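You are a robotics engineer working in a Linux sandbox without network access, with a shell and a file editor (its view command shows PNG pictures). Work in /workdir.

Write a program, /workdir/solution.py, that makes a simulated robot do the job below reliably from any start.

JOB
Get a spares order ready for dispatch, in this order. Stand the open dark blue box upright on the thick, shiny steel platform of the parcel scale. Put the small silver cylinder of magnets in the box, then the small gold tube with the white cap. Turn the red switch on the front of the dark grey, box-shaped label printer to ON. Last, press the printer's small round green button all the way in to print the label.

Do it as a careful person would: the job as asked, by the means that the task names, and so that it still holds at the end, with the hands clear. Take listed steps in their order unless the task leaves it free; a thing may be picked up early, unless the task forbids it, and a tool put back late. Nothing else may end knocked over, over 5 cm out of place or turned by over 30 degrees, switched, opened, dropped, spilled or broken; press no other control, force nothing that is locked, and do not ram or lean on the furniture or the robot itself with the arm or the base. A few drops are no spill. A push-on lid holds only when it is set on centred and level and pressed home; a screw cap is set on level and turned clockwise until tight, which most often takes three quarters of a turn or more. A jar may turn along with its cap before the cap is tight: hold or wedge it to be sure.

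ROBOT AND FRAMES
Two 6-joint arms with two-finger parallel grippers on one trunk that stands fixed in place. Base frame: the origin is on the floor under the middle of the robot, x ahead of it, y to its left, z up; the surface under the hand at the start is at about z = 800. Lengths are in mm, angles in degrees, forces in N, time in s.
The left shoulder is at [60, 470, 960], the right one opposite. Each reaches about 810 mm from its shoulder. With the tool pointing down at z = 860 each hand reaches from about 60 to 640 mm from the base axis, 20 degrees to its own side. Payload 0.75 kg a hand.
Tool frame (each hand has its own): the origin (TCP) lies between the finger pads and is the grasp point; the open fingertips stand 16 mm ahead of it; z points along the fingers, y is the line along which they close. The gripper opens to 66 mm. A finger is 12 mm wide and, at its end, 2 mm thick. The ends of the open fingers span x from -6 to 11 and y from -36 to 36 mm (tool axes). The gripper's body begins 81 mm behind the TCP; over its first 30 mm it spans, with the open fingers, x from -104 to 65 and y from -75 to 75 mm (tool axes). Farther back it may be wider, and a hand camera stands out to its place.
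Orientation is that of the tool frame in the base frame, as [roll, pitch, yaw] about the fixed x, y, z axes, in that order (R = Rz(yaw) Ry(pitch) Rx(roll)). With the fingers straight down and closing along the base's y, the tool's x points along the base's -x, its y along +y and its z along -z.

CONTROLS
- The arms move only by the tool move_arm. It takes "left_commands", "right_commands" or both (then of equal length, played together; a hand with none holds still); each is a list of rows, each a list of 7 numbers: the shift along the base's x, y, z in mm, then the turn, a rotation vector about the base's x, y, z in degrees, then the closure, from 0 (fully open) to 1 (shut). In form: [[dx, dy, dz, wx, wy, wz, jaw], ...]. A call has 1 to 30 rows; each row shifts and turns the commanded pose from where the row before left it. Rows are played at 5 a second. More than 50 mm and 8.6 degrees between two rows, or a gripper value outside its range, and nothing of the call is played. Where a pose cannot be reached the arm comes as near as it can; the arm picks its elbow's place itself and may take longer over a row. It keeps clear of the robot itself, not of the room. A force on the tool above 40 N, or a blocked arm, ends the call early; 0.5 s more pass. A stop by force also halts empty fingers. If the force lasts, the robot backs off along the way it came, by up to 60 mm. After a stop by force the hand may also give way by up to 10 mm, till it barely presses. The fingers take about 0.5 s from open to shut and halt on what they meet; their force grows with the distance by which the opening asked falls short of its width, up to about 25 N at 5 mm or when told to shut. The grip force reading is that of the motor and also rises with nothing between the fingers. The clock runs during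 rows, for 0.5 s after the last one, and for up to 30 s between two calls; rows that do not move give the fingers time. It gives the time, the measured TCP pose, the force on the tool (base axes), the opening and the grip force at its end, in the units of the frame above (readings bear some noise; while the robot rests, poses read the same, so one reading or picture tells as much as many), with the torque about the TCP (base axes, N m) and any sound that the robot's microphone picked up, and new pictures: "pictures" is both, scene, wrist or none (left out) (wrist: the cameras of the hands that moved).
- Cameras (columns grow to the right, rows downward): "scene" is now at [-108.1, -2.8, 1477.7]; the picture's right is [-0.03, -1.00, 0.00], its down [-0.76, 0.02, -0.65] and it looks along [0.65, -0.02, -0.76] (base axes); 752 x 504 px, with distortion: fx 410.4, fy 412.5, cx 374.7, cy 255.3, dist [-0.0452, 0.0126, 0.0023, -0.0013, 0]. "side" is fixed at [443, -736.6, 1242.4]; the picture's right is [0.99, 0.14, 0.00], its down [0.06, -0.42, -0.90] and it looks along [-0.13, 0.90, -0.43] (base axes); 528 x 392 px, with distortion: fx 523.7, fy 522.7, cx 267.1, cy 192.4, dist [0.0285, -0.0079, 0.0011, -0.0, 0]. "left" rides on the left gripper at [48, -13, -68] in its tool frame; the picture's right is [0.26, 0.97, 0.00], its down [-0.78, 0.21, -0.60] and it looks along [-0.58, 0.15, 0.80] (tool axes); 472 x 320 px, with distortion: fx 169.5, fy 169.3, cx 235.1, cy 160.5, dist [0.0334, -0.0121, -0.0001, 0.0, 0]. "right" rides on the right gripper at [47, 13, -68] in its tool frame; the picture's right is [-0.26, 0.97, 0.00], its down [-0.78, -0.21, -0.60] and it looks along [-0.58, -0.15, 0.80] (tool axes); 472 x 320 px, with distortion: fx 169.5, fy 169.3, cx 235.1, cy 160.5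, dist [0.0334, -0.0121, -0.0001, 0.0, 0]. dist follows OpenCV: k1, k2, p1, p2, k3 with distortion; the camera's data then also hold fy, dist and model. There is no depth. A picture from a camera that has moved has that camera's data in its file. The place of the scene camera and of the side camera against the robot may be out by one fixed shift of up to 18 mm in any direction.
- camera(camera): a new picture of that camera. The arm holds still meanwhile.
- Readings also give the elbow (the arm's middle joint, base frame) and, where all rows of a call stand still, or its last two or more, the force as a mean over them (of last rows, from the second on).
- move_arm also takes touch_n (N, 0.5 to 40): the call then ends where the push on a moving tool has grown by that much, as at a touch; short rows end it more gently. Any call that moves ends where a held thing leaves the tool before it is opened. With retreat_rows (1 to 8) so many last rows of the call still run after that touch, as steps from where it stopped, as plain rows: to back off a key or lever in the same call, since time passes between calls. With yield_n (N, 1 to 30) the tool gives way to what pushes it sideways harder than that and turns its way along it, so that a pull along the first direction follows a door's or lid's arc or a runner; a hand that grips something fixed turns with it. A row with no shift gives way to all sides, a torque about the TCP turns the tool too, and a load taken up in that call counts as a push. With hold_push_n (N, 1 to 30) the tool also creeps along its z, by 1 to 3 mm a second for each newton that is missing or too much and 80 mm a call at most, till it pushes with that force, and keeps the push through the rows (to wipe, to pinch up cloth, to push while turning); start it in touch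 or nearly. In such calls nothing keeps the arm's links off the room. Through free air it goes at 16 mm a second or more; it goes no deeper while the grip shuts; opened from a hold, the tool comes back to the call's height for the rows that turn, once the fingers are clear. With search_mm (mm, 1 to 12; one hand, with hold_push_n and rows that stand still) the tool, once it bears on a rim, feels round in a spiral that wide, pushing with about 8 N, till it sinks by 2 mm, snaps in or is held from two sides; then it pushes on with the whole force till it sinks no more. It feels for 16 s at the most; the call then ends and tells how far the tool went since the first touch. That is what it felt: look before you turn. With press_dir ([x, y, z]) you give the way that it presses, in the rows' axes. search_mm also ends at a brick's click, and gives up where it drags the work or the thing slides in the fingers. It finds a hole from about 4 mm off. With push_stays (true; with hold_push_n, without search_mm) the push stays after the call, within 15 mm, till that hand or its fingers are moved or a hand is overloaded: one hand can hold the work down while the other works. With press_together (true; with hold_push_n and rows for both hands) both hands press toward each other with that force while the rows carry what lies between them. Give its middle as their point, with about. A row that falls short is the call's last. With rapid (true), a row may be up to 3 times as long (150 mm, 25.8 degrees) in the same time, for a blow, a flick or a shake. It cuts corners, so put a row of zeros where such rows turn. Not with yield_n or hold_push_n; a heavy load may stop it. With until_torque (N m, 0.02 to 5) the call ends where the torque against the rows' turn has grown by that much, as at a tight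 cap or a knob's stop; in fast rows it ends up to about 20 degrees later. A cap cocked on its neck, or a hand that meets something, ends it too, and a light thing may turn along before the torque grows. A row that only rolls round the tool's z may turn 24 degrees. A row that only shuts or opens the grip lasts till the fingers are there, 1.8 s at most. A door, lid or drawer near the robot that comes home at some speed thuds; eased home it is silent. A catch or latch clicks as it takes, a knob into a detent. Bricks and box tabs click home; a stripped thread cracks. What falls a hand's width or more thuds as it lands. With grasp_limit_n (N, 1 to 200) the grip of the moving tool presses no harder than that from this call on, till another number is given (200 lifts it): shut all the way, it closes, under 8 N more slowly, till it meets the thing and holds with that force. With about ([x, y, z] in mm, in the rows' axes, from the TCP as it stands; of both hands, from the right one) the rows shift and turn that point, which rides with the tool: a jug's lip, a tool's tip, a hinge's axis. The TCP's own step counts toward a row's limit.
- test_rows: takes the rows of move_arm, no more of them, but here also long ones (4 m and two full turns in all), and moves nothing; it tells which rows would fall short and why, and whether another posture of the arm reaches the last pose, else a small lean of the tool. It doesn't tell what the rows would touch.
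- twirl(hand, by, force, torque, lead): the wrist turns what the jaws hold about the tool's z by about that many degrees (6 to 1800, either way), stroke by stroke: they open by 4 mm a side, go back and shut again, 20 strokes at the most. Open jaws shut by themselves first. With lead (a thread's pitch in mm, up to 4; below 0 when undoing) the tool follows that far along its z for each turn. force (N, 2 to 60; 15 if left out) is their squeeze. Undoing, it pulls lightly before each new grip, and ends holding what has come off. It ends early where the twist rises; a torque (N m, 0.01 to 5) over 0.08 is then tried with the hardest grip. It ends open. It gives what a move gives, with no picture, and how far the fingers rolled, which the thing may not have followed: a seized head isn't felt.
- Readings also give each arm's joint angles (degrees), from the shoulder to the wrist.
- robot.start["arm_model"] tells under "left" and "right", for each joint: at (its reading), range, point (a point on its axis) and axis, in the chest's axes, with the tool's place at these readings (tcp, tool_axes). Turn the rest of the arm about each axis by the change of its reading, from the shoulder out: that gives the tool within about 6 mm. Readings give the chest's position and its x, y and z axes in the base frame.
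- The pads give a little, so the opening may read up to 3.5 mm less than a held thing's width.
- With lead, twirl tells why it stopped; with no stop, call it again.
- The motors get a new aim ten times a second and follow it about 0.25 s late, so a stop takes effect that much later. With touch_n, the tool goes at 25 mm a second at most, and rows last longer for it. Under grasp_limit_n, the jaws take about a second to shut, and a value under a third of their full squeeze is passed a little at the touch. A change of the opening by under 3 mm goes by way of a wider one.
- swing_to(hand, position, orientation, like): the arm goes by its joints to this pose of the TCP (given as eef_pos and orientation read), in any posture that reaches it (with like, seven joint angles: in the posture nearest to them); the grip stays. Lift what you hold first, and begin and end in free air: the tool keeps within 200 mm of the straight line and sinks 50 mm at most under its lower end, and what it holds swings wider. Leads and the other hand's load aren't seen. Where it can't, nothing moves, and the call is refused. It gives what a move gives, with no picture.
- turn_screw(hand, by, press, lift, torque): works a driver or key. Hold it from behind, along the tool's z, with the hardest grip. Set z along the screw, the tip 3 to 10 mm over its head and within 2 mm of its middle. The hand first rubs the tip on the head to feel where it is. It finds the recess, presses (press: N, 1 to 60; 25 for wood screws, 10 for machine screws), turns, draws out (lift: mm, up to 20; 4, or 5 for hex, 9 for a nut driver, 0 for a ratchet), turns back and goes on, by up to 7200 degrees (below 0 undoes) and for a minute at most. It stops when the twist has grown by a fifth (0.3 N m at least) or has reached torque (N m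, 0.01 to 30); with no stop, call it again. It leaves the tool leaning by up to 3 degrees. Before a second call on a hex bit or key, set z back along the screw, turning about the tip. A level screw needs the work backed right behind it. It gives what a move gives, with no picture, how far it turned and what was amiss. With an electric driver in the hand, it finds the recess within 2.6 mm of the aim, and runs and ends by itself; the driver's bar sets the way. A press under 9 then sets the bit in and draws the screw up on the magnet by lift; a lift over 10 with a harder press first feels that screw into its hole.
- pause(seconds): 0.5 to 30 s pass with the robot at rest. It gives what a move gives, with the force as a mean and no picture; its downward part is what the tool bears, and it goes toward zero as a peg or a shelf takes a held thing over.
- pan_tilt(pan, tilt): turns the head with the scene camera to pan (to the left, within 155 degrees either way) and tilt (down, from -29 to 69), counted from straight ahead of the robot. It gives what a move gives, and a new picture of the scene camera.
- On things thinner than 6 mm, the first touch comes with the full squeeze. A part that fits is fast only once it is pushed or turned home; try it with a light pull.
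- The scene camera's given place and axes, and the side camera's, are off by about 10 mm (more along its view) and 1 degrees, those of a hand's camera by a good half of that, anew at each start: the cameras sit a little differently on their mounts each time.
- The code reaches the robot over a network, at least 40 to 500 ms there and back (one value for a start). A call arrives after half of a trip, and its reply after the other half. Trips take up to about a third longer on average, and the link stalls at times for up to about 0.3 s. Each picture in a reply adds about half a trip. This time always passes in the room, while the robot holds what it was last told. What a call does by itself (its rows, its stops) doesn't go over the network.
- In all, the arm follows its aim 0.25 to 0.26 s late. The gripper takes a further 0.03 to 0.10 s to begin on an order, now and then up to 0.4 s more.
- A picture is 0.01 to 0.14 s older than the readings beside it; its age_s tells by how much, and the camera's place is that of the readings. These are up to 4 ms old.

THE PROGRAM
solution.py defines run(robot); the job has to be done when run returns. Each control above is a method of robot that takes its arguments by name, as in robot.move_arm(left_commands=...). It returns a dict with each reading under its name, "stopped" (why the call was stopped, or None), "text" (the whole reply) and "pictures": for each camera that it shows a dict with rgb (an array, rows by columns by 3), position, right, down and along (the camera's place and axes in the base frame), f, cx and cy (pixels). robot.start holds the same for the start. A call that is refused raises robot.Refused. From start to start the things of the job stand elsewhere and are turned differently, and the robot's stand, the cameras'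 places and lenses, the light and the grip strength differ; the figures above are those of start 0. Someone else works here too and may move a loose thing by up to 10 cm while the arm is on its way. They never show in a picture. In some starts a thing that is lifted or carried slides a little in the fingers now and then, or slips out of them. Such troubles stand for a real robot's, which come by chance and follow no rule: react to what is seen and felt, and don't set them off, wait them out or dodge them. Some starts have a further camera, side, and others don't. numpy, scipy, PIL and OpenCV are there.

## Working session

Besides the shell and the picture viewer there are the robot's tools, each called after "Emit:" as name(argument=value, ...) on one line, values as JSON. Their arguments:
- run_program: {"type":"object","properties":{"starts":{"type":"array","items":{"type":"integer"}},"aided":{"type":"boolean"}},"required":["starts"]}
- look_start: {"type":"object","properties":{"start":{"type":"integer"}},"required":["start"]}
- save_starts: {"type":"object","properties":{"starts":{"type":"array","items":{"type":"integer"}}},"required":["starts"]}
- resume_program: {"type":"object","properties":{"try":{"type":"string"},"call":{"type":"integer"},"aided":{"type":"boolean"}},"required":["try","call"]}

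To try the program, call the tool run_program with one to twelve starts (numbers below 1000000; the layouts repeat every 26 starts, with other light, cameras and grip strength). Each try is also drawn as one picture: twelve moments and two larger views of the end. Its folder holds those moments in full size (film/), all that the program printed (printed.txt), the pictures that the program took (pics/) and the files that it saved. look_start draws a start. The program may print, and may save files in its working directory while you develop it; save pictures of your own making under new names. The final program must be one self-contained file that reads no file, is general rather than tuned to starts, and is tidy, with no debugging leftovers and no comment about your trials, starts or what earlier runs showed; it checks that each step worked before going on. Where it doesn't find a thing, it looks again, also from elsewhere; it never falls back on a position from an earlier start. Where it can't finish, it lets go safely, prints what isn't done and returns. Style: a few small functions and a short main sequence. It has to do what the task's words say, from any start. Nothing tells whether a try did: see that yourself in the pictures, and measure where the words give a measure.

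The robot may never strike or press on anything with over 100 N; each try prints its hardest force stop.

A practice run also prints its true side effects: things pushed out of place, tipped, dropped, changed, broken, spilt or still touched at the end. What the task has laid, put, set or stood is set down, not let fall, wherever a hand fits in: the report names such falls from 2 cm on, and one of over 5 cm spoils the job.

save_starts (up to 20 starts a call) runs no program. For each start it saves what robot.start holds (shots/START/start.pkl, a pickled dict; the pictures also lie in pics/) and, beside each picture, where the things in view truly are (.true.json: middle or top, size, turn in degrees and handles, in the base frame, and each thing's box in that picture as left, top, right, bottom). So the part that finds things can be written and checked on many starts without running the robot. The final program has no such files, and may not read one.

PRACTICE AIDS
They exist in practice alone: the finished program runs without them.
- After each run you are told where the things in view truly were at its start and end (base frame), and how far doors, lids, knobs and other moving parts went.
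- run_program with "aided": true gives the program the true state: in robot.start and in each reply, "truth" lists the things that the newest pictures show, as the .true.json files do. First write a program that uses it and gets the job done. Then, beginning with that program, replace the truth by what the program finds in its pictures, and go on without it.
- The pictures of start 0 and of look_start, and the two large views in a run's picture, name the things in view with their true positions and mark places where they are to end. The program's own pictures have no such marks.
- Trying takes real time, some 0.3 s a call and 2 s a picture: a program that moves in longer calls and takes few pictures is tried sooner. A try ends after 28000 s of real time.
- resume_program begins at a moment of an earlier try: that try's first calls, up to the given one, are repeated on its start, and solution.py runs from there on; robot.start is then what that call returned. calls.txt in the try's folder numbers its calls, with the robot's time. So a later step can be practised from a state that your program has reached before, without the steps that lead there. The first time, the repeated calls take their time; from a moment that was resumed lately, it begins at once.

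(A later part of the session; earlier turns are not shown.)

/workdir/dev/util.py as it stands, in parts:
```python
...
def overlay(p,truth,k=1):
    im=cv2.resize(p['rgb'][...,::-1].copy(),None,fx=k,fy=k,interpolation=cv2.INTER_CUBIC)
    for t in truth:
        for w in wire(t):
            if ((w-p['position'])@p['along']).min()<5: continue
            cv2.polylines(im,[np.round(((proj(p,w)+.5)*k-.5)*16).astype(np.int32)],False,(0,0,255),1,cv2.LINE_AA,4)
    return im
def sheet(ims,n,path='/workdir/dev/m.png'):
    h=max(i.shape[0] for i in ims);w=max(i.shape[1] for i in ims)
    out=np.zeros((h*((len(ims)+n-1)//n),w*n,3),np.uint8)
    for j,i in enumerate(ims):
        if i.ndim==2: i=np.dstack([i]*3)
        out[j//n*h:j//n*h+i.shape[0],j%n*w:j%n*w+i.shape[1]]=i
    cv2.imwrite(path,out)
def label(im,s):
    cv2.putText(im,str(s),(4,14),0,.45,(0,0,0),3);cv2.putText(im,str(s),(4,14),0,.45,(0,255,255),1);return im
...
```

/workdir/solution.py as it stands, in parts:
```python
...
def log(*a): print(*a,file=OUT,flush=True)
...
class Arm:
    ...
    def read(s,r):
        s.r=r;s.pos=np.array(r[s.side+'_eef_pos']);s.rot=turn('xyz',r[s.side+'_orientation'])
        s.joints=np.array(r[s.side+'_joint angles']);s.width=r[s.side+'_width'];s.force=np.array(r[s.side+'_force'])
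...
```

```bash
cd /workdir/dev; cp ../solution.py aided1.py; cat > kin.py <<'E'
from util import *
from scipy.optimize import least_squares
def fk(m,q):
    p=np.array(m['tcp']);R=Rot.from_matrix(np.array(m['tool_axes']).T)
    for j in range(6,-1,-1):
        A=Rot.from_rotvec(np.radians(q[j]-m['at'][j])*np.array(m['axis'][j]))
        p=A.apply(p-m['point'][j])+m['point'][j];R=A*R
    return p+[0,0,960],R
def ik(m,p,R,q0):
    def f(q):
        a,A=fk(m,q);return np.r_[a-p,200*(A*R.inv()).as_rotvec(),q[2]]
    return least_squares(f,q0).x
def jac(m,q):
    p,R=fk(m,q);J=[]
    for j in (0,1,3,4,5,6):
        d=np.array(q,float);d[j]+=.01;a,A=fk(m,d);J.append(np.r_[(a-p)/1000,(A*R.inv()).as_rotvec()]/np.radians(.01))
    return np.array(J).T
def turn(axes,a): return Rot.from_euler(axes,a,degrees=True)
def tool(yaw=0,tilt=0): return turn('yz',[180-tilt,yaw])
E
python3 - <<'E'
from kin import *
import re
np.set_printoptions(precision=2)
L=pickle.load(open('../runs/004_start0/log.pkl','rb'))
m=pickle.load(open('../shots/0/start.pkl','rb'))['arm_model']['right']
lines=open('../runs/004_start0/out.txt').read().split('\n')
D=[];Tq=[]
for (tag,h,r),l in list(zip(L,lines))[1:31]:
    dq=np.array(re.search(r'dq \[(.*?)\]',l).group(1).split(),float)
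    tau=jac(m,r['right_joint angles']).T@np.r_[r['right_force'],r['right_ft_torque']]
    D.append(dq);Tq.append(tau)
D=np.array(D);Tq=np.array(Tq)
for j in range(6):
    k=np.polyfit(D[:,j],Tq[:,j],1);print(j,k,np.std(np.polyval(k,D[:,j])-Tq[:,j]),Tq[:,j].min(),Tq[:,j].max())
print(np.c_[D,Tq][:18])
L=pickle.load(open('../runs/005_start0/log.pkl','rb'))
M=L[0][2]['arm_model']
for tag,h,r in L[1:16]:
    if h in M: print(tag,h,jac(M[h],r[h+'_joint angles']).T@np.r_[r[h+'_force'],r[h+'_ft_torque']],r[h+'_joint angles'])
E
```

```text
0 [1.06 0.59] 0.21486413720811276 -0.5740551522125779 0.7057601128104465
1 [2.39 0.39] 1.062975722197053 -2.4730243318543517 3.026481543269893
2 [ 6.59 -2.86] 0.9623104722155534 -4.130999760398578 4.918000863248564
3 [ 0.66 -0.45] 0.1460028786281154 -0.2681790203586102 0.3238201064651357
4 [-1.31  0.52] 0.7312438567542756 -2.3626949947235394 2.1615562128226657
5 [0.25 0.17] 0.03291195658088687 -0.07541492025823354 0.1133488178423928
[[-0.21 -0.81 -0.1   0.81  0.83 -0.31  0.21 -1.99 -2.18  0.26 -0.1   0.08]
 [-0.22 -0.82  0.02  0.81  0.72 -0.32  0.09 -1.36 -1.25  0.16  0.22  0.09]
 [-0.37 -0.82  0.17  0.81  0.67 -0.47  0.05 -0.89 -0.04  0.13  0.65  0.07]
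 [-0.4  -0.84  0.03  0.81  0.73 -0.51  0.26 -1.96 -2.23  0.23 -0.14  0.03]
 [-0.42 -0.88 -0.01  0.82  0.81 -0.54  0.05 -2.08 -2.64  0.17 -0.3   0.08]
 [-0.43 -0.9   0.09  0.83  0.63 -0.56  0.2  -2.09 -2.26  0.23 -0.07  0.08]
 [-0.39 -0.46  0.41  0.82  0.17 -0.52 -0.17  0.12  1.03 -0.01  0.23  0.04]
 [-0.41 -0.07  0.75  0.79  0.14 -0.51  0.25  1.35  2.4   0.18  0.56  0.02]
 [-0.4   0.29  0.78  0.77  0.15 -0.48  0.12  2.14  3.11  0.21  0.61  0.11]
 [-0.43  0.69  0.83  0.86  0.1  -0.65  0.34  2.62  2.75  0.28  0.12  0.07]
 [-0.47  0.79  0.86  0.85  0.18 -0.67  0.22  3.03  2.59  0.18 -0.18  0.03]
 [-0.47  0.7   0.94  0.84  0.18 -0.65  0.1   2.82  2.31  0.07 -0.31 -0.02]
 [-0.31  0.27  0.97  0.86  0.17 -0.4   0.45  2.34  2.88  0.32  0.35  0.04]
 [-0.35 -0.17  0.9   0.87  0.19 -0.45  0.14  1.79  3.75  0.15  1.21  0.06]
 [-0.33 -0.71  0.89  0.77  0.15 -0.39  0.43  1.36  4.92  0.32  2.16  0.08]
 [-0.54 -0.24  0.24  0.77  0.33 -0.6   0.08 -0.39 -0.24  0.15 -0.19  0.05]
 [-0.72  0.27 -0.14  0.76  0.49 -0.76  0.07 -1.37 -3.94  0.15 -1.89  0.02]
 [-0.82  0.69 -0.09  0.85  0.64 -0.91 -0.25 -0.31 -4.13 -0.09 -2.36 -0.02]]
park left [ 0.13 -0.41 -4.2   0.12 -2.77  0.01] [11.9, -24.9, 0.0, 113.3, 0.6, 91.4, 11.9]
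park right [ 0.28 -0.38 -3.59  0.18 -1.36  0.  ] [11.9, -24.9, 0.0, 114.0, 0.3, 91.5, 11.8]
box far left [-0.04  4.02  6.4   0.01  5.3  -0.  ] [57.1, 51.7, 0.0, 33.9, 0.9, 96.1, -81.2]
box near left [-0.22 -1.96 -4.3   0.05 -3.41  0.04] [56.7, 51.8, 0.0, 43.5, 0.1, 86.6, -82.2]
box at left [ 0.17 -2.32 -6.08  0.13 -4.81  0.01] [56.8, 54.1, 0.0, 48.5, -0.1, 79.6, -82.4]
box held left [ 0.24 -3.36 -7.08  0.07 -5.31  0.06] [56.7, 54.0, 0.0, 48.9, -0.1, 79.2, -82.4]
box lifted left [-0.87  2.68  1.44 -0.39  0.    0.  ] [57.6, 55.1, 0.0, 27.5, 0.0, 99.8, -81.3]
released left [ 0.12 -2.12 -4.57  0.05 -2.81  0.01] [32.1, 39.8, 0.0, 60.9, 0.1, 80.2, 32.6]
after left [-0.8   2.7   0.29 -0.2  -1.51  0.03] [32.2, 38.7, 0.0, 49.3, -0.7, 92.8, 31.0]
magnet stack far right [-0.28  0.86  4.4   0.03  2.76  0.12] [46.5, 7.5, 0.0, 111.8, 0.8, 51.8, -0.4]
magnet stack near right [ 0.31  2.36  0.29  0.21 -0.28  0.06] [47.0, 12.6, 0.0, 113.8, 0.2, 43.5, 0.2]
magnet stack at right [ 0.07  2.93  1.76 -0.03  0.52 -0.01] [46.9, 17.5, 0.0, 116.5, 0.7, 36.4, -1.0]
```

```bash
cd /workdir/dev; python3 - <<'E'
from util import *
L=pickle.load(open('../runs/005_start0/log.pkl','rb'))
want=['box far','box near','box lifted','magnet stack near','magnet stack at','magnet stack over','eyelet refill tube near','panel','switch near','switch at']
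ims=[label(overlay(r['pictures'][h],r['truth']),h+' '+tag) for tag,h,r in L if tag in want]
print(len(ims));sheet(ims[:5]+ims[6:],3)
E
```

```text
13
```

View /workdir/dev/m.png

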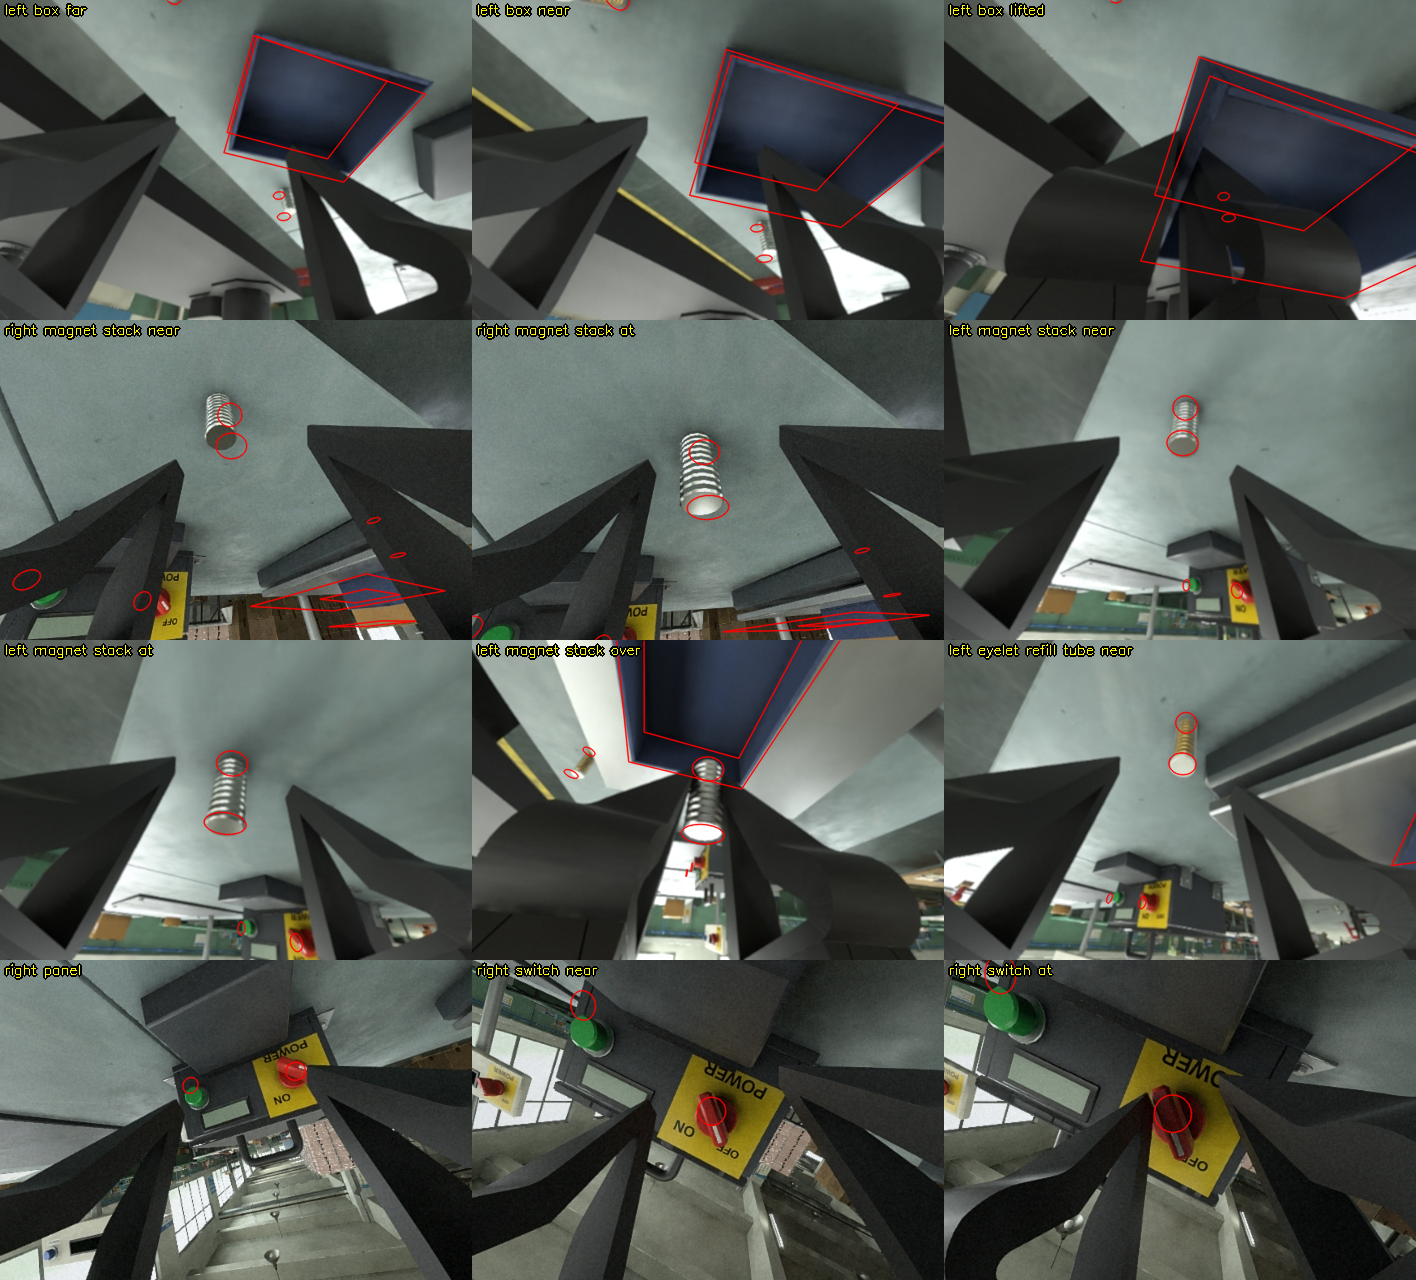

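```bash
cd /workdir; cat > solution.py <<'E'
import numpy as np, pickle, itertools
from collections import namedtuple
from scipy.spatial.transform import Rotation as Rot
np.set_printoptions(precision=1,suppress=True,linewidth=200)
LOG=[]
OUT=open('out.txt','w')
def log(*a): print(*a,file=OUT,flush=True)
TABLE=800.; UP=np.array([0,0,1.])
def turn(axes,a): return Rot.from_euler(axes,a,degrees=True)
def tool(yaw=0,tilt=0): return turn('yz',[180-tilt,yaw])
def wrap(a): return (a+180)%360-180
Solid=namedtuple('Solid','pos rot half')
class Arm:
    def __init__(s,robot,side):
        s.robot,s.side,s.jaw=robot,side,0
        s.shoulder=np.add(robot.start['chest position'],robot.start['arm_model'][side]['point'][1])
        s.read(robot.start);s.goal=s.rot
    def read(s,r):
        s.r=r;s.pos=np.array(r[s.side+'_eef_pos']);s.rot=turn('xyz',r[s.side+'_orientation'])
        s.joints=np.array(r[s.side+'_joint angles']);s.width=r[s.side+'_width'];s.force=np.array(r[s.side+'_force'])
        extra={k:v for k,v in r.items() if k not in s.robot.start and not any(w in k for w in('allow','mean','stop'))}
        if extra: log('   extra',extra)
        if r['stopped']: log('   STOP',s.pos,s.force,s.width,r['stopped'])
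    def play(s,rows,**k):
        for i in range(0,len(rows),30):
            s.read(s.robot.move_arm(**{s.side+'_commands':[[*map(float,x),s.jaw] for x in rows[i:i+30]]},**k))
            if s.r['stopped']: return s.r['stopped']
    def move(s,pos,rot=None,tol=None,step=25,**k):
        rot=s.goal=s.goal if rot is None else rot;pos=np.array(pos,float)
        errs=[]
        for i in range(8):
            gap=np.r_[pos-s.pos,(rot*s.rot.inv()).as_rotvec(degrees=True)]
            n=int(np.ceil(max(np.linalg.norm(gap[:3])/step,np.linalg.norm(gap[3:])/6,1)))
            st=s.play([gap/n]*n,**k)
            if st: return st
            e=np.linalg.norm(pos-s.pos);errs.append(round(float(e),1))
            if tol is None or e<tol: break
        log(s.side,pos,errs,'F',s.force,'w',s.width)
    def swing(s,pos,rot,like):
        s.goal=rot
        s.read(s.robot.swing_to(hand=s.side,position=list(map(float,pos)),orientation=list(rot.as_euler('xyz',degrees=True)),like=like));log('swing',s.pos-pos,s.joints)
    def grip(s,width,**k):
        s.jaw=1-width/66;s.play([np.zeros(6)]*2,**k);log(s.side,'grip',width,s.width,s.r[s.side+'_grip_force'],s.force,s.pos)
    def look(s,tag):
        r=s.robot.camera(camera=s.side);LOG.append((tag,s.side,{**s.r,**r}));return r
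    def bearing(s,p): return np.degrees(np.arctan2(p[1]-s.shoulder[1],p[0]-s.shoulder[0]))
    def reaches(s,p,yaw,tilt): return abs(wrap(yaw-s.bearing(p)))<100 and np.linalg.norm(p-tool(yaw,tilt).apply([0,0,200])-s.shoulder)<596
    def park(s):
        s.move([280,s.shoulder[1]*.9,1060],tool(0),step=35)
def things(r):
    T={t['name']:t for t in r['truth']};W={}
    for k,n in(('box','box base'),('magnets','magnet stack'),('tube','eyelet refill tube')):
        if n in T: W[k]=Solid(np.array(T[n]['centre']),turn('z',T[n]['yaw']),np.array(T[n]['size'])/2);log('  ',k,T[n]['centre'],T[n]['yaw'],T[n]['tilt']) if T[n]['tilt'] else 0
    return T,W
def survey(robot,tag):
    r=robot.camera(camera='scene');LOG.append((tag,'scene',r))
    T,W=things(r);I=Rot.identity();pl=np.array(T['parcel scale platform']['top']);sw=np.array(T['label printer power switch']['pivot'])
    W['scale']=Solid(pl+[28,0,-30],I,np.array([188,170,30]))
    W['printer']=Solid(sw+[90,-52,0],I,np.array([120,95,75]))
    W['tray']=Solid(sw+[-42,-52,-62],I,np.array([43,57,13]))
    return T,W
def hand_points(w):
    pts=[(x,s*(w/2+y),16-d) for d in (0,10,20,35,50,70) for x in(-6-.42*d,0,6+.35*d) for y in(0,3+.35*d) for s in(1,-1)]
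    return np.array(pts+[(x,y,-81) for x in(-104,-50,0,40) for y in(-75,-25,25,75)]+[(x,y,z) for x,z in((45,-50),(65,-68)) for y in(-25,0,25)])
def clearance(pts,solids):
    return min(np.max(abs(s.rot.inv().apply(pts-s.pos))-s.half,axis=1).min() for s in solids)
def yaw_of(s): return s.rot.as_euler('xyz',degrees=True)[2]
def wall_grasps(b):
    for k,sl,flip,tilt in itertools.product(range(4),(0,-.2,.2,-.4,.4),(90,-90),(0,8,16,24)):
        half,length=b.half[k%2],b.half[1-k%2]
        a=yaw_of(b)+90*k
        yield tilt+abs(sl*length)+half*.5,b.pos+turn('z',a).apply([half-1,sl*length,8]),a+flip,tilt
def rod_grasps(c):
    for yaw,tilt in itertools.product(range(-180,180,15),(0,8,16)):
        yield abs(tilt-4)+.1*abs(yaw),c.pos+UP*(c.half[2]-13),yaw,tilt
def best_grasp(arm,name,W):
    others=[s for n,s in W.items() if n!=name];hp=hand_points(30 if name=='box' else 42);out=[]
    for cost,p,yaw,tilt in (wall_grasps if name=='box' else rod_grasps)(W[name]):
        if arm.reaches(p+85*UP,yaw,tilt):
            c=clearance(p+tool(yaw,tilt).apply(hp),others)
            out.append((cost+.1*abs(wrap(yaw-arm.bearing(p)))+4*max(0,20-c),p,yaw,tilt,c))
    return min(out,key=lambda g:g[0],default=None)
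def set_down(arm,p,rot,width,tag):
    arm.move(p+16*UP,rot,step=12,tol=4)
    arm.move(p-12*UP,rot,step=3,touch_n=5)
    log('down at',arm.pos-p)
    arm.grip(width)
    arm.move(arm.pos+75*UP,step=12)
    arm.grip(66)
    arm.look(tag+' after')
def run(robot):
  try:
    LOG.append(('start','',robot.start))
    L,R=Arm(robot,'left'),Arm(robot,'right')
    for a in (L,R): a.park();r=a.look('park')
    log(list(r))
    robot.pan_tilt(pan=0,tilt=50)
    for name,dy in(('box',0),('magnets',-28),('tube',28)):
        for _ in range(5):
            T,W=survey(robot,name);pl=np.array(T['parcel scale platform']['top'])
            if name not in W or W[name].pos[2]>860: break
            c=W[name].pos
            arm=L if best_grasp(L,name,W) else R
            g=best_grasp(arm,name,W);log('GRASP',name,arm.side,g)
            _,p,yaw,tilt,_=g;rot=tool(yaw,tilt);w=30 if name=='box' else 42
            arm.move(p+85*UP,rot,step=35);r=arm.look(name+' far')
            if np.linalg.norm(things(r)[1].get(name,W['scale']).pos-c)>5: log('MOVED far');arm.park();continue
            arm.move(p+42*UP,rot,tol=3);r=arm.look(name+' near')
            if np.linalg.norm(things(r)[1].get(name,W['scale']).pos-c)>5: log('MOVED near');arm.park();continue
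            arm.grip(w)
            arm.move(p,rot,tol=2,step=10);arm.look(name+' at')
            arm.grip(0)
            off=turn('z',-yaw).apply(p-c)
            if arm is R: q,y2=np.array([pl[0]-(160 if name=='box' else 200),pl[1]-270 if name=='box' else -40,c[2]]),yaw;z=p[2]+65
            elif name=='box': q,y2=pl+[-40,0,23],(-90 if abs(off[1])<60 else 0);z=p[2]+85
            else: q,y2=W['box'].pos+[0,dy,-20+W[name].half[2]],-90;z=q[2]+off[2]+65
            q=q+turn('z',y2).apply(off)
            if arm.width>.8 and not (arm.move([*p[:2],min(z,p[2]+85)],step=15) or arm.look(name+' lifted') is None or (z>p[2]+85 and arm.move([*(.85*p[:2]+.15*q[:2]),z])) or arm.move([*q[:2],z],tool(y2,tilt),step=20,tol=5)):
                arm.look(name+' over')
                set_down(arm,q,tool(y2,tilt),w-6,name)
            else: log('LOST');arm.look(name+' lost');arm.grip(66);arm.move(arm.pos+50*UP)
            arm.park()
    sw=np.array(T['label printer power switch']['handles'][0]);bt=np.array(T['label printer print button']['handles'][0])
    r0=turn('x',-45)*tool(0,60)
    R.swing(sw+[-130,-60,110],tool(0,60),[35,0,0,110,60,-40,-40]);R.look('panel')
    R.move(sw+[-70,0,15],r0,tol=4);R.look('switch far')
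    R.move(sw+[-35,0,0],r0,tol=2);R.look('switch near')
    R.grip(36)
    R.move(sw+[-5,0,0],r0,tol=1.5,step=8);R.look('switch at')
    R.grip(0)
    for a in(-45,-22,0,22,45,52):
        R.move(sw+[-5,0,0],turn('x',a)*tool(0,60));r=R.look('switch turn');log(R.r['right_ft_torque'],R.joints,[t['now'] for t in r['truth'] if t['name']=='label printer power switch'])
    R.grip(36)
    R.move(sw+[-45,0,0],step=10);R.grip(66);R.look('switch after')
    rb=tool(0,60)
    R.move(bt+[-70,0,25],rb,tol=4);R.look('button far')
    R.move(bt+[-35,0,8],rb,tol=2);R.look('button near')
    R.grip(0)
    R.move(bt+[-20,0,8],rb,tol=2);R.look('button shut')
    for i in range(14):
        if R.play([np.array([2,0,0,0,0,0.])],pictures='wrist'): break
        log('press',R.pos-bt,R.force,[t['now'] for t in R.r['truth'] if 'print button' in t['name']])
        if R.force[0]<-30: break
    R.look('pressed')
    R.move(bt+[-70,0,25],step=10);R.grip(66);R.look('printed')
    R.move(sw+[-130,-60,110]);R.look('printed')
    R.swing([280,-423,1060],tool(0),[12,-25,0,113,0,91,12])
    survey(robot,'end')
  finally:
    pickle.dump(LOG,open('log.pkl','wb'))
E
```

```text
(no output)
```

Emit:
run_program(starts=[2], aided=true)

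```text
start 2: the program ran to its end; ended at 254 s after 170 calls; force stops 4, the hardest at 67 N; side effects: none; picture: runs/006_start2/film.png
truly, at the start (base frame, mm): box base middle [392.0, -75.0, 822.0], turned 81.0 degrees; parcel scale platform top [500.0, 250.0, 859.0], turned -90.0 degrees; magnet stack middle [349.0, -205.0, 820.0], turned -30.0 degrees; eyelet refill tube middle [313.0, 194.0, 825.0], turned 12.0 degrees; label printer power switch middle [537.0, -168.0, 875.0], turned to 0.0 degrees (shut 0.0, open 90.0); label printer print button middle [540.0, -290.0, 860.0], slid to -0.0 (shut 0.0, open 5.0); label printer lid middle [655.0, -220.0, 918.0], turned to -0.0 degrees (shut 0.0, open 100.0); parcel scale pan middle [500.0, 250.0, 854.0], slid to 1.2 (shut -2.0, open 10.0); parcel scale middle [528.0, 250.0, 1000.0], turned -90.0 degrees; parcel scale tare button middle [655.0, 150.0, 1159.0], slid to -0.0 (shut 0.0, open 5.0)
truly, at the end (base frame, mm): box base middle [459.0, 240.0, 883.0], turned 88.0 degrees; parcel scale platform top [500.0, 250.0, 859.0], turned -90.0 degrees; magnet stack middle [460.0, 210.0, 883.0], turned -70.0 degrees; eyelet refill tube middle [458.0, 283.0, 888.0], turned -90.0 degrees; label printer power switch middle [537.0, -168.0, 875.0], turned to 89.9 degrees (shut 0.0, open 90.0); label printer print button middle [540.0, -290.0, 860.0], slid to -0.0 (shut 0.0, open 5.0); parcel scale pan middle [500.0, 250.0, 854.0], slid to 1.4 (shut -2.0, open 10.0); parcel scale middle [528.0, 250.0, 1000.0], turned -90.0 degrees; sample carton middle [380.0, 720.0, 875.0], turned -88.0 degrees; parcel scale power switch middle [652.0, 340.0, 1149.0], turned to 0.0 degrees (shut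 0.0, open 90.0); dispatch bench labels drawer middle [391.0, 400.0, 681.0], slid to 0.0 (shut 0.0, open 328.0); label printer lid middle [655.0, -220.0, 918.0], turned to -0.0 degrees (shut 0.0, open 100.0)
truly, parts that move: label printer power switch turns from 0 (shut) to 90 (open) degrees: 0 at the start, 0 to 90 on the way, 89.9 at the end; label printer print button slides from 0 (shut) to 5 (open) mm: -0 at the start, -0 to 5 on the way, -0 at the end; label printer lid turns from 0 (shut) to 100 (open) degrees: -0 at the start, -0 to -0 on the way, -0 at the end; parcel scale pan slides from -2 (shut) to 10 (open) mm: 1.2 at the start, 1.2 to 2 on the way, 1.4 at the end; parcel scale tare button slides from 0 (shut) to 5 (open) mm: -0 at the start, -0 to -0 on the way, -0 at the end; parcel scale power switch turns from 0 (shut) to 90 (open) degrees: 0 at the start, 0 to 0 on the way, 0 at the end; dispatch bench labels drawer slides from 0 (shut) to 328 (open) mm: 0 at the start, 0 to 0 on the way, 0 at the end; code scanner power switch turns from 0 (shut) to 90 (open) degrees: 0 at the start, 0 to 0 on the way, 0 at the end
```

```bash
cd /workdir; cat $(ls -d runs/* | tail -1)/out.txt | sed 's/  */ /g' | grep -v "1060\.\]\|grip 66" | cut -c1-150
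```

```text
left [ 280. 422.9 1060. ] [5.4] F [ 9.9 -2.8 7.2] w 66.0
right [ 280. -423.1 1060. ] [5.1] F [10.3 2.9 6.9] w 66.0
['stopped', 'text', 'taken', 'truth', 'pictures']
GRASP box left (np.float64(44.682932865781), array([343.6, -67.3, 830. ]), np.float64(261.0), 16, np.float64(63.198518005029996))
left [343.6 -67.3 915. ] [9.9] F [-13.1 21.6 -3.9] w 66.0
left [343.6 -67.3 872. ] [6.5, 3.7, 4.5, 9.4, 1.0] F [ 4.4 -7.2 -0.1] w 66.0
left grip 30 30.0 0.1 [ 0.5 -1.5 -1.6] [342.6 -67.9 871.4]
left [343.6 -67.3 830. ] [15.1, 3.0, 0.9] F [-14.8 24. 0.2] w 30.0
left grip 0 1.9 24.1 [-9.1 12.5 2.7] [344.2 -68.5 830.5]
left [343.6 -67.3 915. ] [27.7] F [-0.5 1.2 -8.4] w 1.9
left [411. 250. 915.] [23.0, 8.2, 5.9, 1.2] F [-5.3 3.2 0.9] w 1.9
left [411. 250. 906.] [2.1] F [2.9 0.6 5.8] w 1.9
 STOP [411.4 247.2 887. ] [-5.6 4. 0.3] 2.2 stopped in row 10 (left hand): the force on the tool changed by as much as was asked; the commanded pose n
down at [ 0.4 -2.8 -3. ]
left grip 24 24.1 0.0 [-4.2 2.4 -0.9] [411.5 247.1 887.3]
left [411.5 247.1 962.3] [11.6] F [-1.6 0.9 -9.2] w 24.1
left [ 280. 422.9 1060. ] [11.4] F [ 4.3 -1.7 -4.7] w 66.0
GRASP magnets right (np.float64(8.253019155411167), array([ 349., -205., 827.]), 0, 0, np.float64(67.0))
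right [ 349. -205. 912.] [10.5] F [-10.1 -10. -0.2] w 66.0
right [ 349. -205. 869.] [7.0, 2.0] F [2.5 2.1 4.6] w 66.0
right grip 42 42.0 0.0 [1.5 1.4 3.8] [ 349.2 -204.1 868. ]
right [ 349. -205. 827.] [2.5, 0.7] F [2.4 2.7 5.8] w 42.0
right grip 0 16.9 24.5 [-5. -3.5 5.8] [ 349. -205.3 825.5]
right [ 349. -205. 892.] [19.1] F [ -1.3 -2.3 -11.1] w 16.9
right [300. -40. 892.] [11.8, 1.5] F [ -9.9 -17.7 -2.9] w 16.9
right [300. -40. 843.] [5.9, 1.8] F [2.7 5. 4.9] w 16.9
 STOP [299.5 -38.5 826.4] [-0.8 -0.7 -1.6] 16.9 stopped in row 8 (right hand): the force on the tool changed by as much as was asked; the commanded po
down at [-0.5 1.5 -0.6]
right grip 36 35.9 0.0 [ 1.6 1.6 -0.7] [298.7 -39.9 826.2]
right [298.7 -39.9 901.2] [16.8] F [-2.8 -4.1 -9.4] w 35.9
right [ 280. -423.1 1060. ] [17.6] F [ 0.5 0.1 -9. ] w 65.8
GRASP magnets left (np.float64(10.487516824318572), array([301., -44., 827.]), -60, 0, np.float64(51.858983848622415))
left [301. -44. 912.] [4.9] F [-10.6 24.7 -4.5] w 66.0
left [301. -44. 869.] [5.8, 1.5] F [ 2.1 -5.5 5.4] w 66.0
left grip 42 42.0 0.1 [ 0.2 -0.6 3.2] [299.9 -44. 864.4]
left [301. -44. 827.] [4.4, 2.1, 3.5, 4.4, 0.8] F [-10.5 20.5 -1. ] w 42.0
left grip 0 15.4 24.2 [-11.9 25.8 0.5] [302. -44.4 830. ]
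left [301. -44. 912.] [20.7] F [-2.5 6.1 -8.6] w 15.3
left [324.7 -5.6 955. ] [7.3] F [ 15.2 -27.9 2.3] w 15.3
left [459. 212. 955.] [7.4, 2.4] F [ 19.9 -11.2 0.9] w 15.3
left [459. 212. 906.] [14.3, 4.1, 1.5] F [-14.5 10.3 -2.6] w 15.3
 STOP [459.1 210.7 903.6] [-11.7 7.1 -3.7] 15.1 stopped in row 3 (left hand): the force on the tool changed by as much as was asked; the commanded pos
down at [ 0.1 -1.3 13.6]
left grip 36 36.1 0.0 [-12.1 9.4 -3.9] [459.3 210.7 905.4]
left [459.3 210.7 980.4] [17.6] F [-0.7 0.9 -8.5] w 36.1
left [ 280. 422.9 1060. ] [21.0] F [10.8 -3.8 5.3] w 66.0
GRASP tube left (np.float64(47.39195042002183), array([313., 194., 837.]), 0, 16, np.float64(12.338992654599792))
left [313. 194. 922.] [11.5] F [-6.8 9.8 -1.1] w 66.0
left [313. 194. 879.] [8.9, 2.0] F [ 0.4 -3. 5.7] w 66.0
left grip 42 42.0 0.2 [-2.9 2.4 1.2] [314.2 194. 876.4]
left [313. 194. 837.] [3.6, 1.3] F [ 1.8 -1.8 6.4] w 42.0
left grip 0 9.9 24.2 [-2.4 4.5 3.2] [313.5 194.8 835.7]
left [313. 194. 922.] [15.8] F [ 0.6 1.7 -9.2] w 9.6
left [334.9 205.1 965. ] [3.5] F [-1.4 -0.9 -8.6] w 9.6
left [459. 268. 965.] [9.3, 6.7, 4.6] F [17.5 -5.6 0.6] w 9.4
left [459. 268. 916.] [15.8, 5.6, 2.6] F [-13.6 4.2 -2.5] w 9.4
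 STOP [460.2 266.3 912.7] [ 1.6 -0.4 -1.6] 9.4 stopped in row 4 (left hand): the force on the tool changed by as much as was asked; the commanded pose
down at [ 1.2 -1.7 12.7]
left grip 36 35.5 0.1 [-0.6 -0.7 -1.2] [459.2 267. 912.9]
left [459.2 267. 987.9] [13.4] F [ 0. -0.4 -8.6] w 35.5
left [ 280. 422.9 1060. ] [16.3] F [10.2 -4.7 5.2] w 65.5
swing [0.8 0.3 0.3] [ 55.2 -1.7 0. 127.5 99.6 -45.8 -67.4]
right [ 459. -168. 890.] [9.3, 1.8] F [ -6. -14.6 2.7] w 65.8
right [ 494. -168. 875.] [4.1, 0.8] F [-11.9 -12.3 5.6] w 65.8
right grip 36 35.9 0.1 [-3.6 -3.5 2.8] [ 495.6 -166.2 874.2]
 STOP [ 520.8 -167.6 873.7] [ 0.9 4.5 -0.1] 38.9 stopped in row 1 (right hand): the force on the tool passed its limit at 40 N (the readings are from 
right grip 0 10.2 24.3 [-10.3 -5.2 6.6] [ 520.6 -173.1 877.6]
right [ 524. -168. 875.] [6.3] F [-21.5 -6.4 11.3] w 10.2
[-0.38, -0.03, -0.71] [ 52.1 42. 0. 88.5 97.8 -66.5 -102.6] [4.2]
 STOP [ 520.9 -174. 878.4] [-10.7 -13.9 0.7] 10.2 stopped in row 4 (right hand): the force on the tool passed its limit at 64 N (the readings are from
[0.21, 0.2, 0.73] [ 50.2 36.6 0. 95. 96.3 -56.1 -86.7] [21.2]
right [ 524. -168. 875.] [7.2] F [-21.6 -8.2 12.2] w 10.3
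[-0.25, -0.33, -0.15] [ 46.5 31.1 0. 103. 87.2 -41.5 -57. ] [48.1]
 STOP [ 523.1 -174.7 879.4] [-5.5 -8.6 0.4] 10.2 stopped in row 4 (right hand): the force on the tool passed its limit at 67 N (the readings are from 
[0.16, 0.08, 0.67] [ 44.3 28.9 0. 107.5 75.5 -35.5 -37.5] [59.4]
 extra {'heard': 'click'}
right [ 524. -168. 875.] [7.4] F [-20.2 -15.4 13.9] w 10.7
[-0.4, 0.35, 0.46] [ 38.6 28.5 0. 115.4 30.4 -35.3 29.7] [90.0]
 STOP [ 524.6 -172.9 879.5] [-7.5 -4.8 -0.8] 10.9 stopped in row 2 (right hand): the force on the tool passed its limit at 57 N (the readings are from
[-0.1, -0.42, -0.12] [ 37.9 29.3 0. 116.6 24.1 -38.8 37.9] [90.0]
right grip 36 35.7 0.0 [-5.4 -4.9 -0.6] [ 523.7 -174.4 876.2]
right [ 484. -168. 875.] [7.0] F [11.5 8.3 -9.7] w 36.0
right [ 463. -290. 885.] [3.1] F [10.3 7.4 -7.8] w 66.0
right [ 498. -290. 868.] [11.1, 1.3] F [-10.7 -6.1 6.3] w 66.0
right grip 0 0.0 19.1 [-9. -2.8 4.9] [ 499.8 -289.9 867.1]
right [ 513. -290. 868.] [0.9] F [-12.2 -6.5 3.8] w 0.0
press [-18.5 -0.5 8.1] [-12.3 -5.8 5.3] [-0.0]
press [-17.1 0. 7.7] [-12.9 -5.2 5.2] [0.4]
press [-16. 0.2 7.5] [-13.1 -6.4 3.8] [1.6]
 extra {'heard': 'click'}
press [-13.7 0.4 7.4] [-13.5 -6.8 3.6] [3.7]
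press [-12.2 0.5 7.6] [-16.2 -5.6 6.2] [5.0]
press [-11.8 0.5 7.3] [-25.6 -9.7 7.9] [5.0]
press [-11.3 0.5 7.1] [-35.2 -12.5 12.5] [5.0]
right [ 463. -290. 885.] [13.0] F [10.8 7.7 -8.7] w 0.0
right [ 399. -228. 985.] [2.8] F [ 0.6 -3. -10.4] w 65.8
swing [-0.1 1.6 -9.5] [ 12.3 -24.2 0. 115.7 0.2 90.2 11.9]
```

```bash
cd /workdir/dev; cp ../solution.py aided2.py; python3 - <<'E'
from util import *
L=pickle.load(open('../runs/006_start2/log.pkl','rb'))
want=['tube at','tube lifted','switch at','switch after','button near','button shut','printed']
ims=[label(r['pictures'][h]['rgb'][...,::-1].copy(),h+' '+tag) for tag,h,r in L if tag in want]
ims.append(L[-1][2]['pictures']['scene']['rgb'][60:380,130:602,::-1])
sheet(ims,3)
E
```

```text
(no output)
```

View /workdir/dev/m.png

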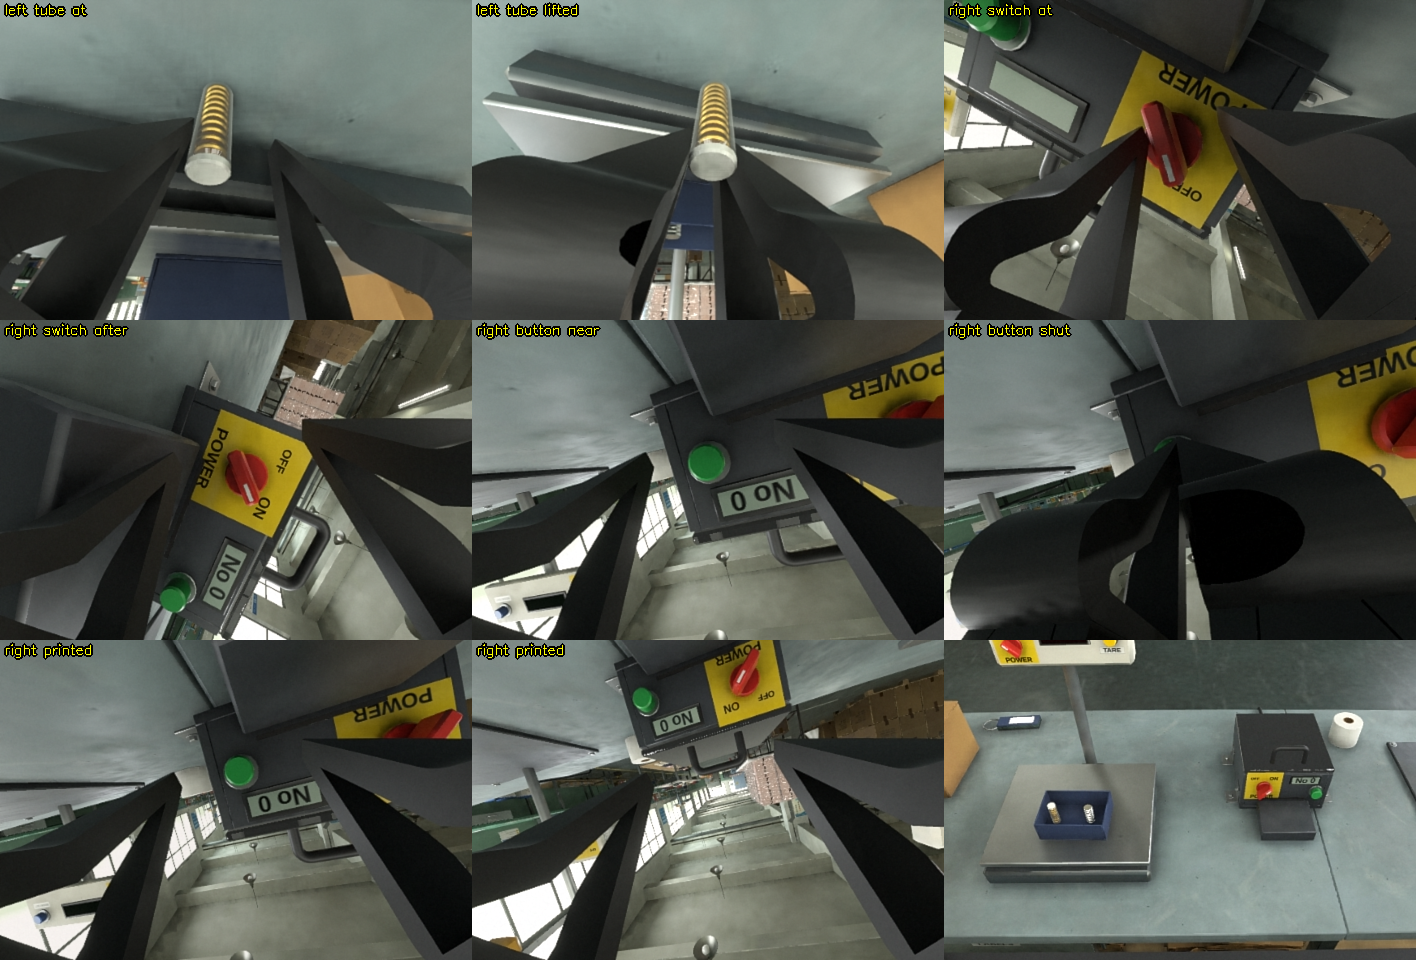

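```bash
cd /workdir; grep -n swing runs/006_start2/calls.txt; python3 - <<'E'
s=open('dev/aided2.py').read()
s=s[:s.index('def run(robot)')]+'''
def run(robot):
  try:
    LOG.append(('start','',robot.start))
    log(list(robot.start))
    robot.start.setdefault('arm_model',pickle.load(open('/workdir/shots/2/start.pkl','rb'))['arm_model'])
    R=Arm(robot,'right')
    sw=np.array([526,-173.5,878.5]);bt=np.array([533,-290,860.])
    now=lambda r,n:[t['now'] for t in r['truth'] if n in t['name']]
    r0=turn('x',-45)*tool(0,60)
    R.move(sw+[-70,0,15],r0,tol=4)
    R.move(sw+[-35,0,0],r0,tol=2)
    R.grip(40)
    R.move(sw+[-6,0,0],r0,tol=2,step=8);R.look('switch at')
    R.grip(0)
    R.play([np.zeros(6)]*3,yield_n=4);log('relaxed',R.pos,R.force)
    for i in range(8):
        R.play([np.array([0,0,0,3.3,0,0])]*4,yield_n=4,pictures='wrist');log(R.pos,(R.rot*r0.inv()).as_rotvec(degrees=True),R.force,R.r['right_ft_torque'],R.width,now(R.r,'printer power'))
    R.grip(40)
    R.move(sw+[-45,0,0],R.rot,step=10);R.grip(66);r=R.look('switch after');log(now(r,'printer power'))
    rb=tool(0,60)
    R.move(bt+[-70,0,25],rb,tol=4);R.look('button far')
    R.grip(0)
    R.move(bt+[-40,0,8],rb,tol=2)
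    R.move(bt+[-25,0,8],rb,tol=2)
    R.play([np.array([3,0,0,0,0,0])]*8,touch_n=14,pictures='wrist');log('press',R.pos-bt,R.force,now(R.r,'print button'))
    R.play([np.array([2,0,0,0,0,0])]*4,touch_n=14,pictures='wrist');log('press',R.pos-bt,R.force,now(R.r,'print button'))
    R.move(bt+[-70,0,25],step=10);R.grip(66);R.look('printed')
    for t in (3,10,30):
        R.read(robot.pause(seconds=t));R.look('printed')
  finally:
    pickle.dump(LOG,open('log.pkl','wb'))
'''
open('solution.py','w').write(s)
E
```

```text
118:118 185.0 s swing_to
169:169 253.4 s swing_to
```

Emit:
resume_program(try="runs/006_start2", call=118, aided=true)

```text
start 2: the program ran to its end; ended at 290 s after 40 calls; force stops 0; side effects: none; picture: runs/007_start2/film.png
truly, at the start (base frame, mm): box base middle [392.0, -75.0, 822.0], turned 81.0 degrees; parcel scale platform top [500.0, 250.0, 859.0], turned -90.0 degrees; magnet stack middle [349.0, -205.0, 820.0], turned -30.0 degrees; eyelet refill tube middle [313.0, 194.0, 825.0], turned 12.0 degrees; label printer power switch middle [537.0, -168.0, 875.0], turned to 0.0 degrees (shut 0.0, open 90.0); label printer print button middle [540.0, -290.0, 860.0], slid to -0.0 (shut 0.0, open 5.0); label printer lid middle [655.0, -220.0, 918.0], turned to -0.0 degrees (shut 0.0, open 100.0); parcel scale pan middle [500.0, 250.0, 854.0], slid to 1.2 (shut -2.0, open 10.0); parcel scale middle [528.0, 250.0, 1000.0], turned -90.0 degrees; parcel scale tare button middle [655.0, 150.0, 1159.0], slid to -0.0 (shut 0.0, open 5.0)
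truly, at the end (base frame, mm): box base middle [459.0, 240.0, 883.0], turned 88.0 degrees; parcel scale platform top [500.0, 250.0, 859.0], turned -90.0 degrees; magnet stack middle [460.0, 210.0, 883.0], turned -70.0 degrees; eyelet refill tube middle [458.0, 283.0, 888.0], turned -90.0 degrees; label printer power switch middle [537.0, -168.0, 875.0], turned to 69.6 degrees (shut 0.0, open 90.0); label printer print button middle [540.0, -290.0, 860.0], slid to -0.0 (shut 0.0, open 5.0); label printer lid middle [655.0, -220.0, 918.0], turned to -0.0 degrees (shut 0.0, open 100.0); parcel scale pan middle [500.0, 250.0, 854.0], slid to 1.4 (shut -2.0, open 10.0); parcel scale middle [528.0, 250.0, 1000.0], turned -90.0 degrees; sample carton middle [380.0, 720.0, 875.0], turned -88.0 degrees; parcel scale power switch middle [652.0, 340.0, 1149.0], turned to 0.0 degrees (shut 0.0, open 90.0); label roll middle [820.0, -440.0, 832.0], turned -86.0 degrees; dispatch bench labels drawer middle [391.0, 400.0, 681.0], slid to 0.0 (shut 0.0, open 328.0)
truly, parts that move: label printer power switch turns from 0 (shut) to 90 (open) degrees: 0 at the start, 0 to 90 on the way, 69.6 at the end; label printer print button slides from 0 (shut) to 5 (open) mm: -0 at the start, -0 to 5 on the way, -0 at the end; label printer lid turns from 0 (shut) to 100 (open) degrees: -0 at the start, -0 to -0 on the way, -0 at the end; parcel scale pan slides from -2 (shut) to 10 (open) mm: 1.2 at the start, 1.2 to 2 on the way, 1.4 at the end; parcel scale tare button slides from 0 (shut) to 5 (open) mm: -0 at the start, -0 to -0 on the way, -0 at the end; parcel scale power switch turns from 0 (shut) to 90 (open) degrees: 0 at the start, 0 to 0 on the way, 0 at the end; dispatch bench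 labels drawer slides from 0 (shut) to 328 (open) mm: 0 at the start, 0 to 0 on the way, 0 at the end; code scanner power switch turns from 0 (shut) to 90 (open) degrees: 0 at the start, 0 to 0 on the way, 0 at the end
```

```bash
cd /workdir; D=$(ls -d runs/* | tail -1); cat $D/out.txt | sed 's/  */ /g' | grep -v "1060\.\]\|grip 66" | cut -c1-150; cd dev; python3 - <<E
from util import *
L=pickle.load(open('../$D/log.pkl','rb'))
ims=[label(r['pictures'][h]['rgb'][60:260,130:400,::-1].copy(),h+' '+tag) for tag,h,r in L if tag in ('printed','button far')]
sheet(ims,5)
E
```

```text
['stopped', 'text', 't', 'left_eef_pos', 'left_orientation', 'left_force', 'left_ft_torque', 'left_width', 'left_grip_force', 'left_joint angles', 'le
right [ 456. -173.5 893.5] [9.2, 2.6] F [ -6.9 -12.2 3.6] w 65.8
right [ 491. -173.5 878.5] [4.8, 1.2] F [-11.1 -12.4 5.4] w 65.8
right grip 40 39.9 0.1 [-3.8 -2.9 4.3] [ 493.3 -171.5 879. ]
right [ 520. -173.5 878.5] [2.3, 1.3] F [-10. -15. 5.5] w 39.9
right grip 0 32.9 24.0 [-11.4 -14.3 5.5] [ 521.7 -173.1 878.6]
relaxed [ 521.7 -173. 878.6] [-10.8 -13.6 5.1]
[ 522.8 -173.3 878.9] [12.5 -0.8 -1. ] [-0.2 8.3 4.1] [-0.26, -0.2, -0.45] 32.9 [13.0]
[ 523.4 -174.1 879.1] [26.2 -0.7 -1.4] [1.2 7.3 5.1] [-0.25, -0.19, -0.58] 32.9 [26.8]
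[ 524.6 -174.7 879.7] [39.6 -0.9 -1.4] [-0.3 5.9 5.4] [-0.21, -0.3, -0.59] 32.9 [40.1]
[ 525.3 -174.9 880. ] [52.9 -1.2 -1.5] [-1.4 1.7 3.8] [-0.25, -0.46, -0.34] 32.9 [53.6]
[ 526.5 -174.7 880.7] [66. -1.1 -1.6] [1.5 3.6 3.7] [-0.11, -0.47, -0.39] 32.9 [66.8]
[ 526.7 -174.4 881.7] [79.8 -0.8 -1.2] [5.4 1.9 3.9] [-0.02, 0.37, -0.01] 32.9 [80.4]
 extra {'heard': 'click'}
[ 526.5 -174.3 882.1] [91.8 -0.3 -0.9] [5.1 0.8 7.1] [-0.65, 0.53, 0.0] 33.0 [90.0]
[ 526.2 -175.6 884.9] [105.2 -0.4 -1.8] [-0.3 -0.5 25. ] [-3.68, 6.66, -0.65] 36.9 [75.7]
right grip 40 41.5 4.2 [-1.2 -2.7 12.4] [ 525.7 -174. 886.7]
right [ 481. -173.5 878.5] [9.9] F [12.5 7.2 -3.8] w 39.1
[69.6]
right [ 463. -290. 885.] [16.9, 1.7] F [ 9.4 8.1 -7.6] w 66.0
right grip 0 0.0 19.4 [ 6.1 5.4 -8.9] [ 462.4 -291.7 884.9]
right [ 493. -290. 868.] [8.7, 0.5] F [-11.9 -6.8 4.3] w 0.0
right [ 508. -290. 868.] [0.7] F [-11.4 -6.8 4.6] w 0.0
 extra {'heard': 'click'}
 STOP [ 521.3 -289.1 867.3] [-2.4 2.1 1.6] 0.0 stopped in row 7 (right hand): the force on the tool changed by as much as was asked; the commanded pos
press [-11.7 0.9 7.3] [-2.4 2.1 1.6] [5.0]
 STOP [ 521.4 -289. 867. ] [-1.4 1. 3. ] 0.0 stopped in row 4 (right hand): the force on the tool changed by as much as was asked; the commanded pose 
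press [-11.6 1. 7. ] [-1.4 1. 3. ] [5.0]
right [ 463. -290. 885.] [5.1] F [12. 6.9 -8.8] w 0.0
```

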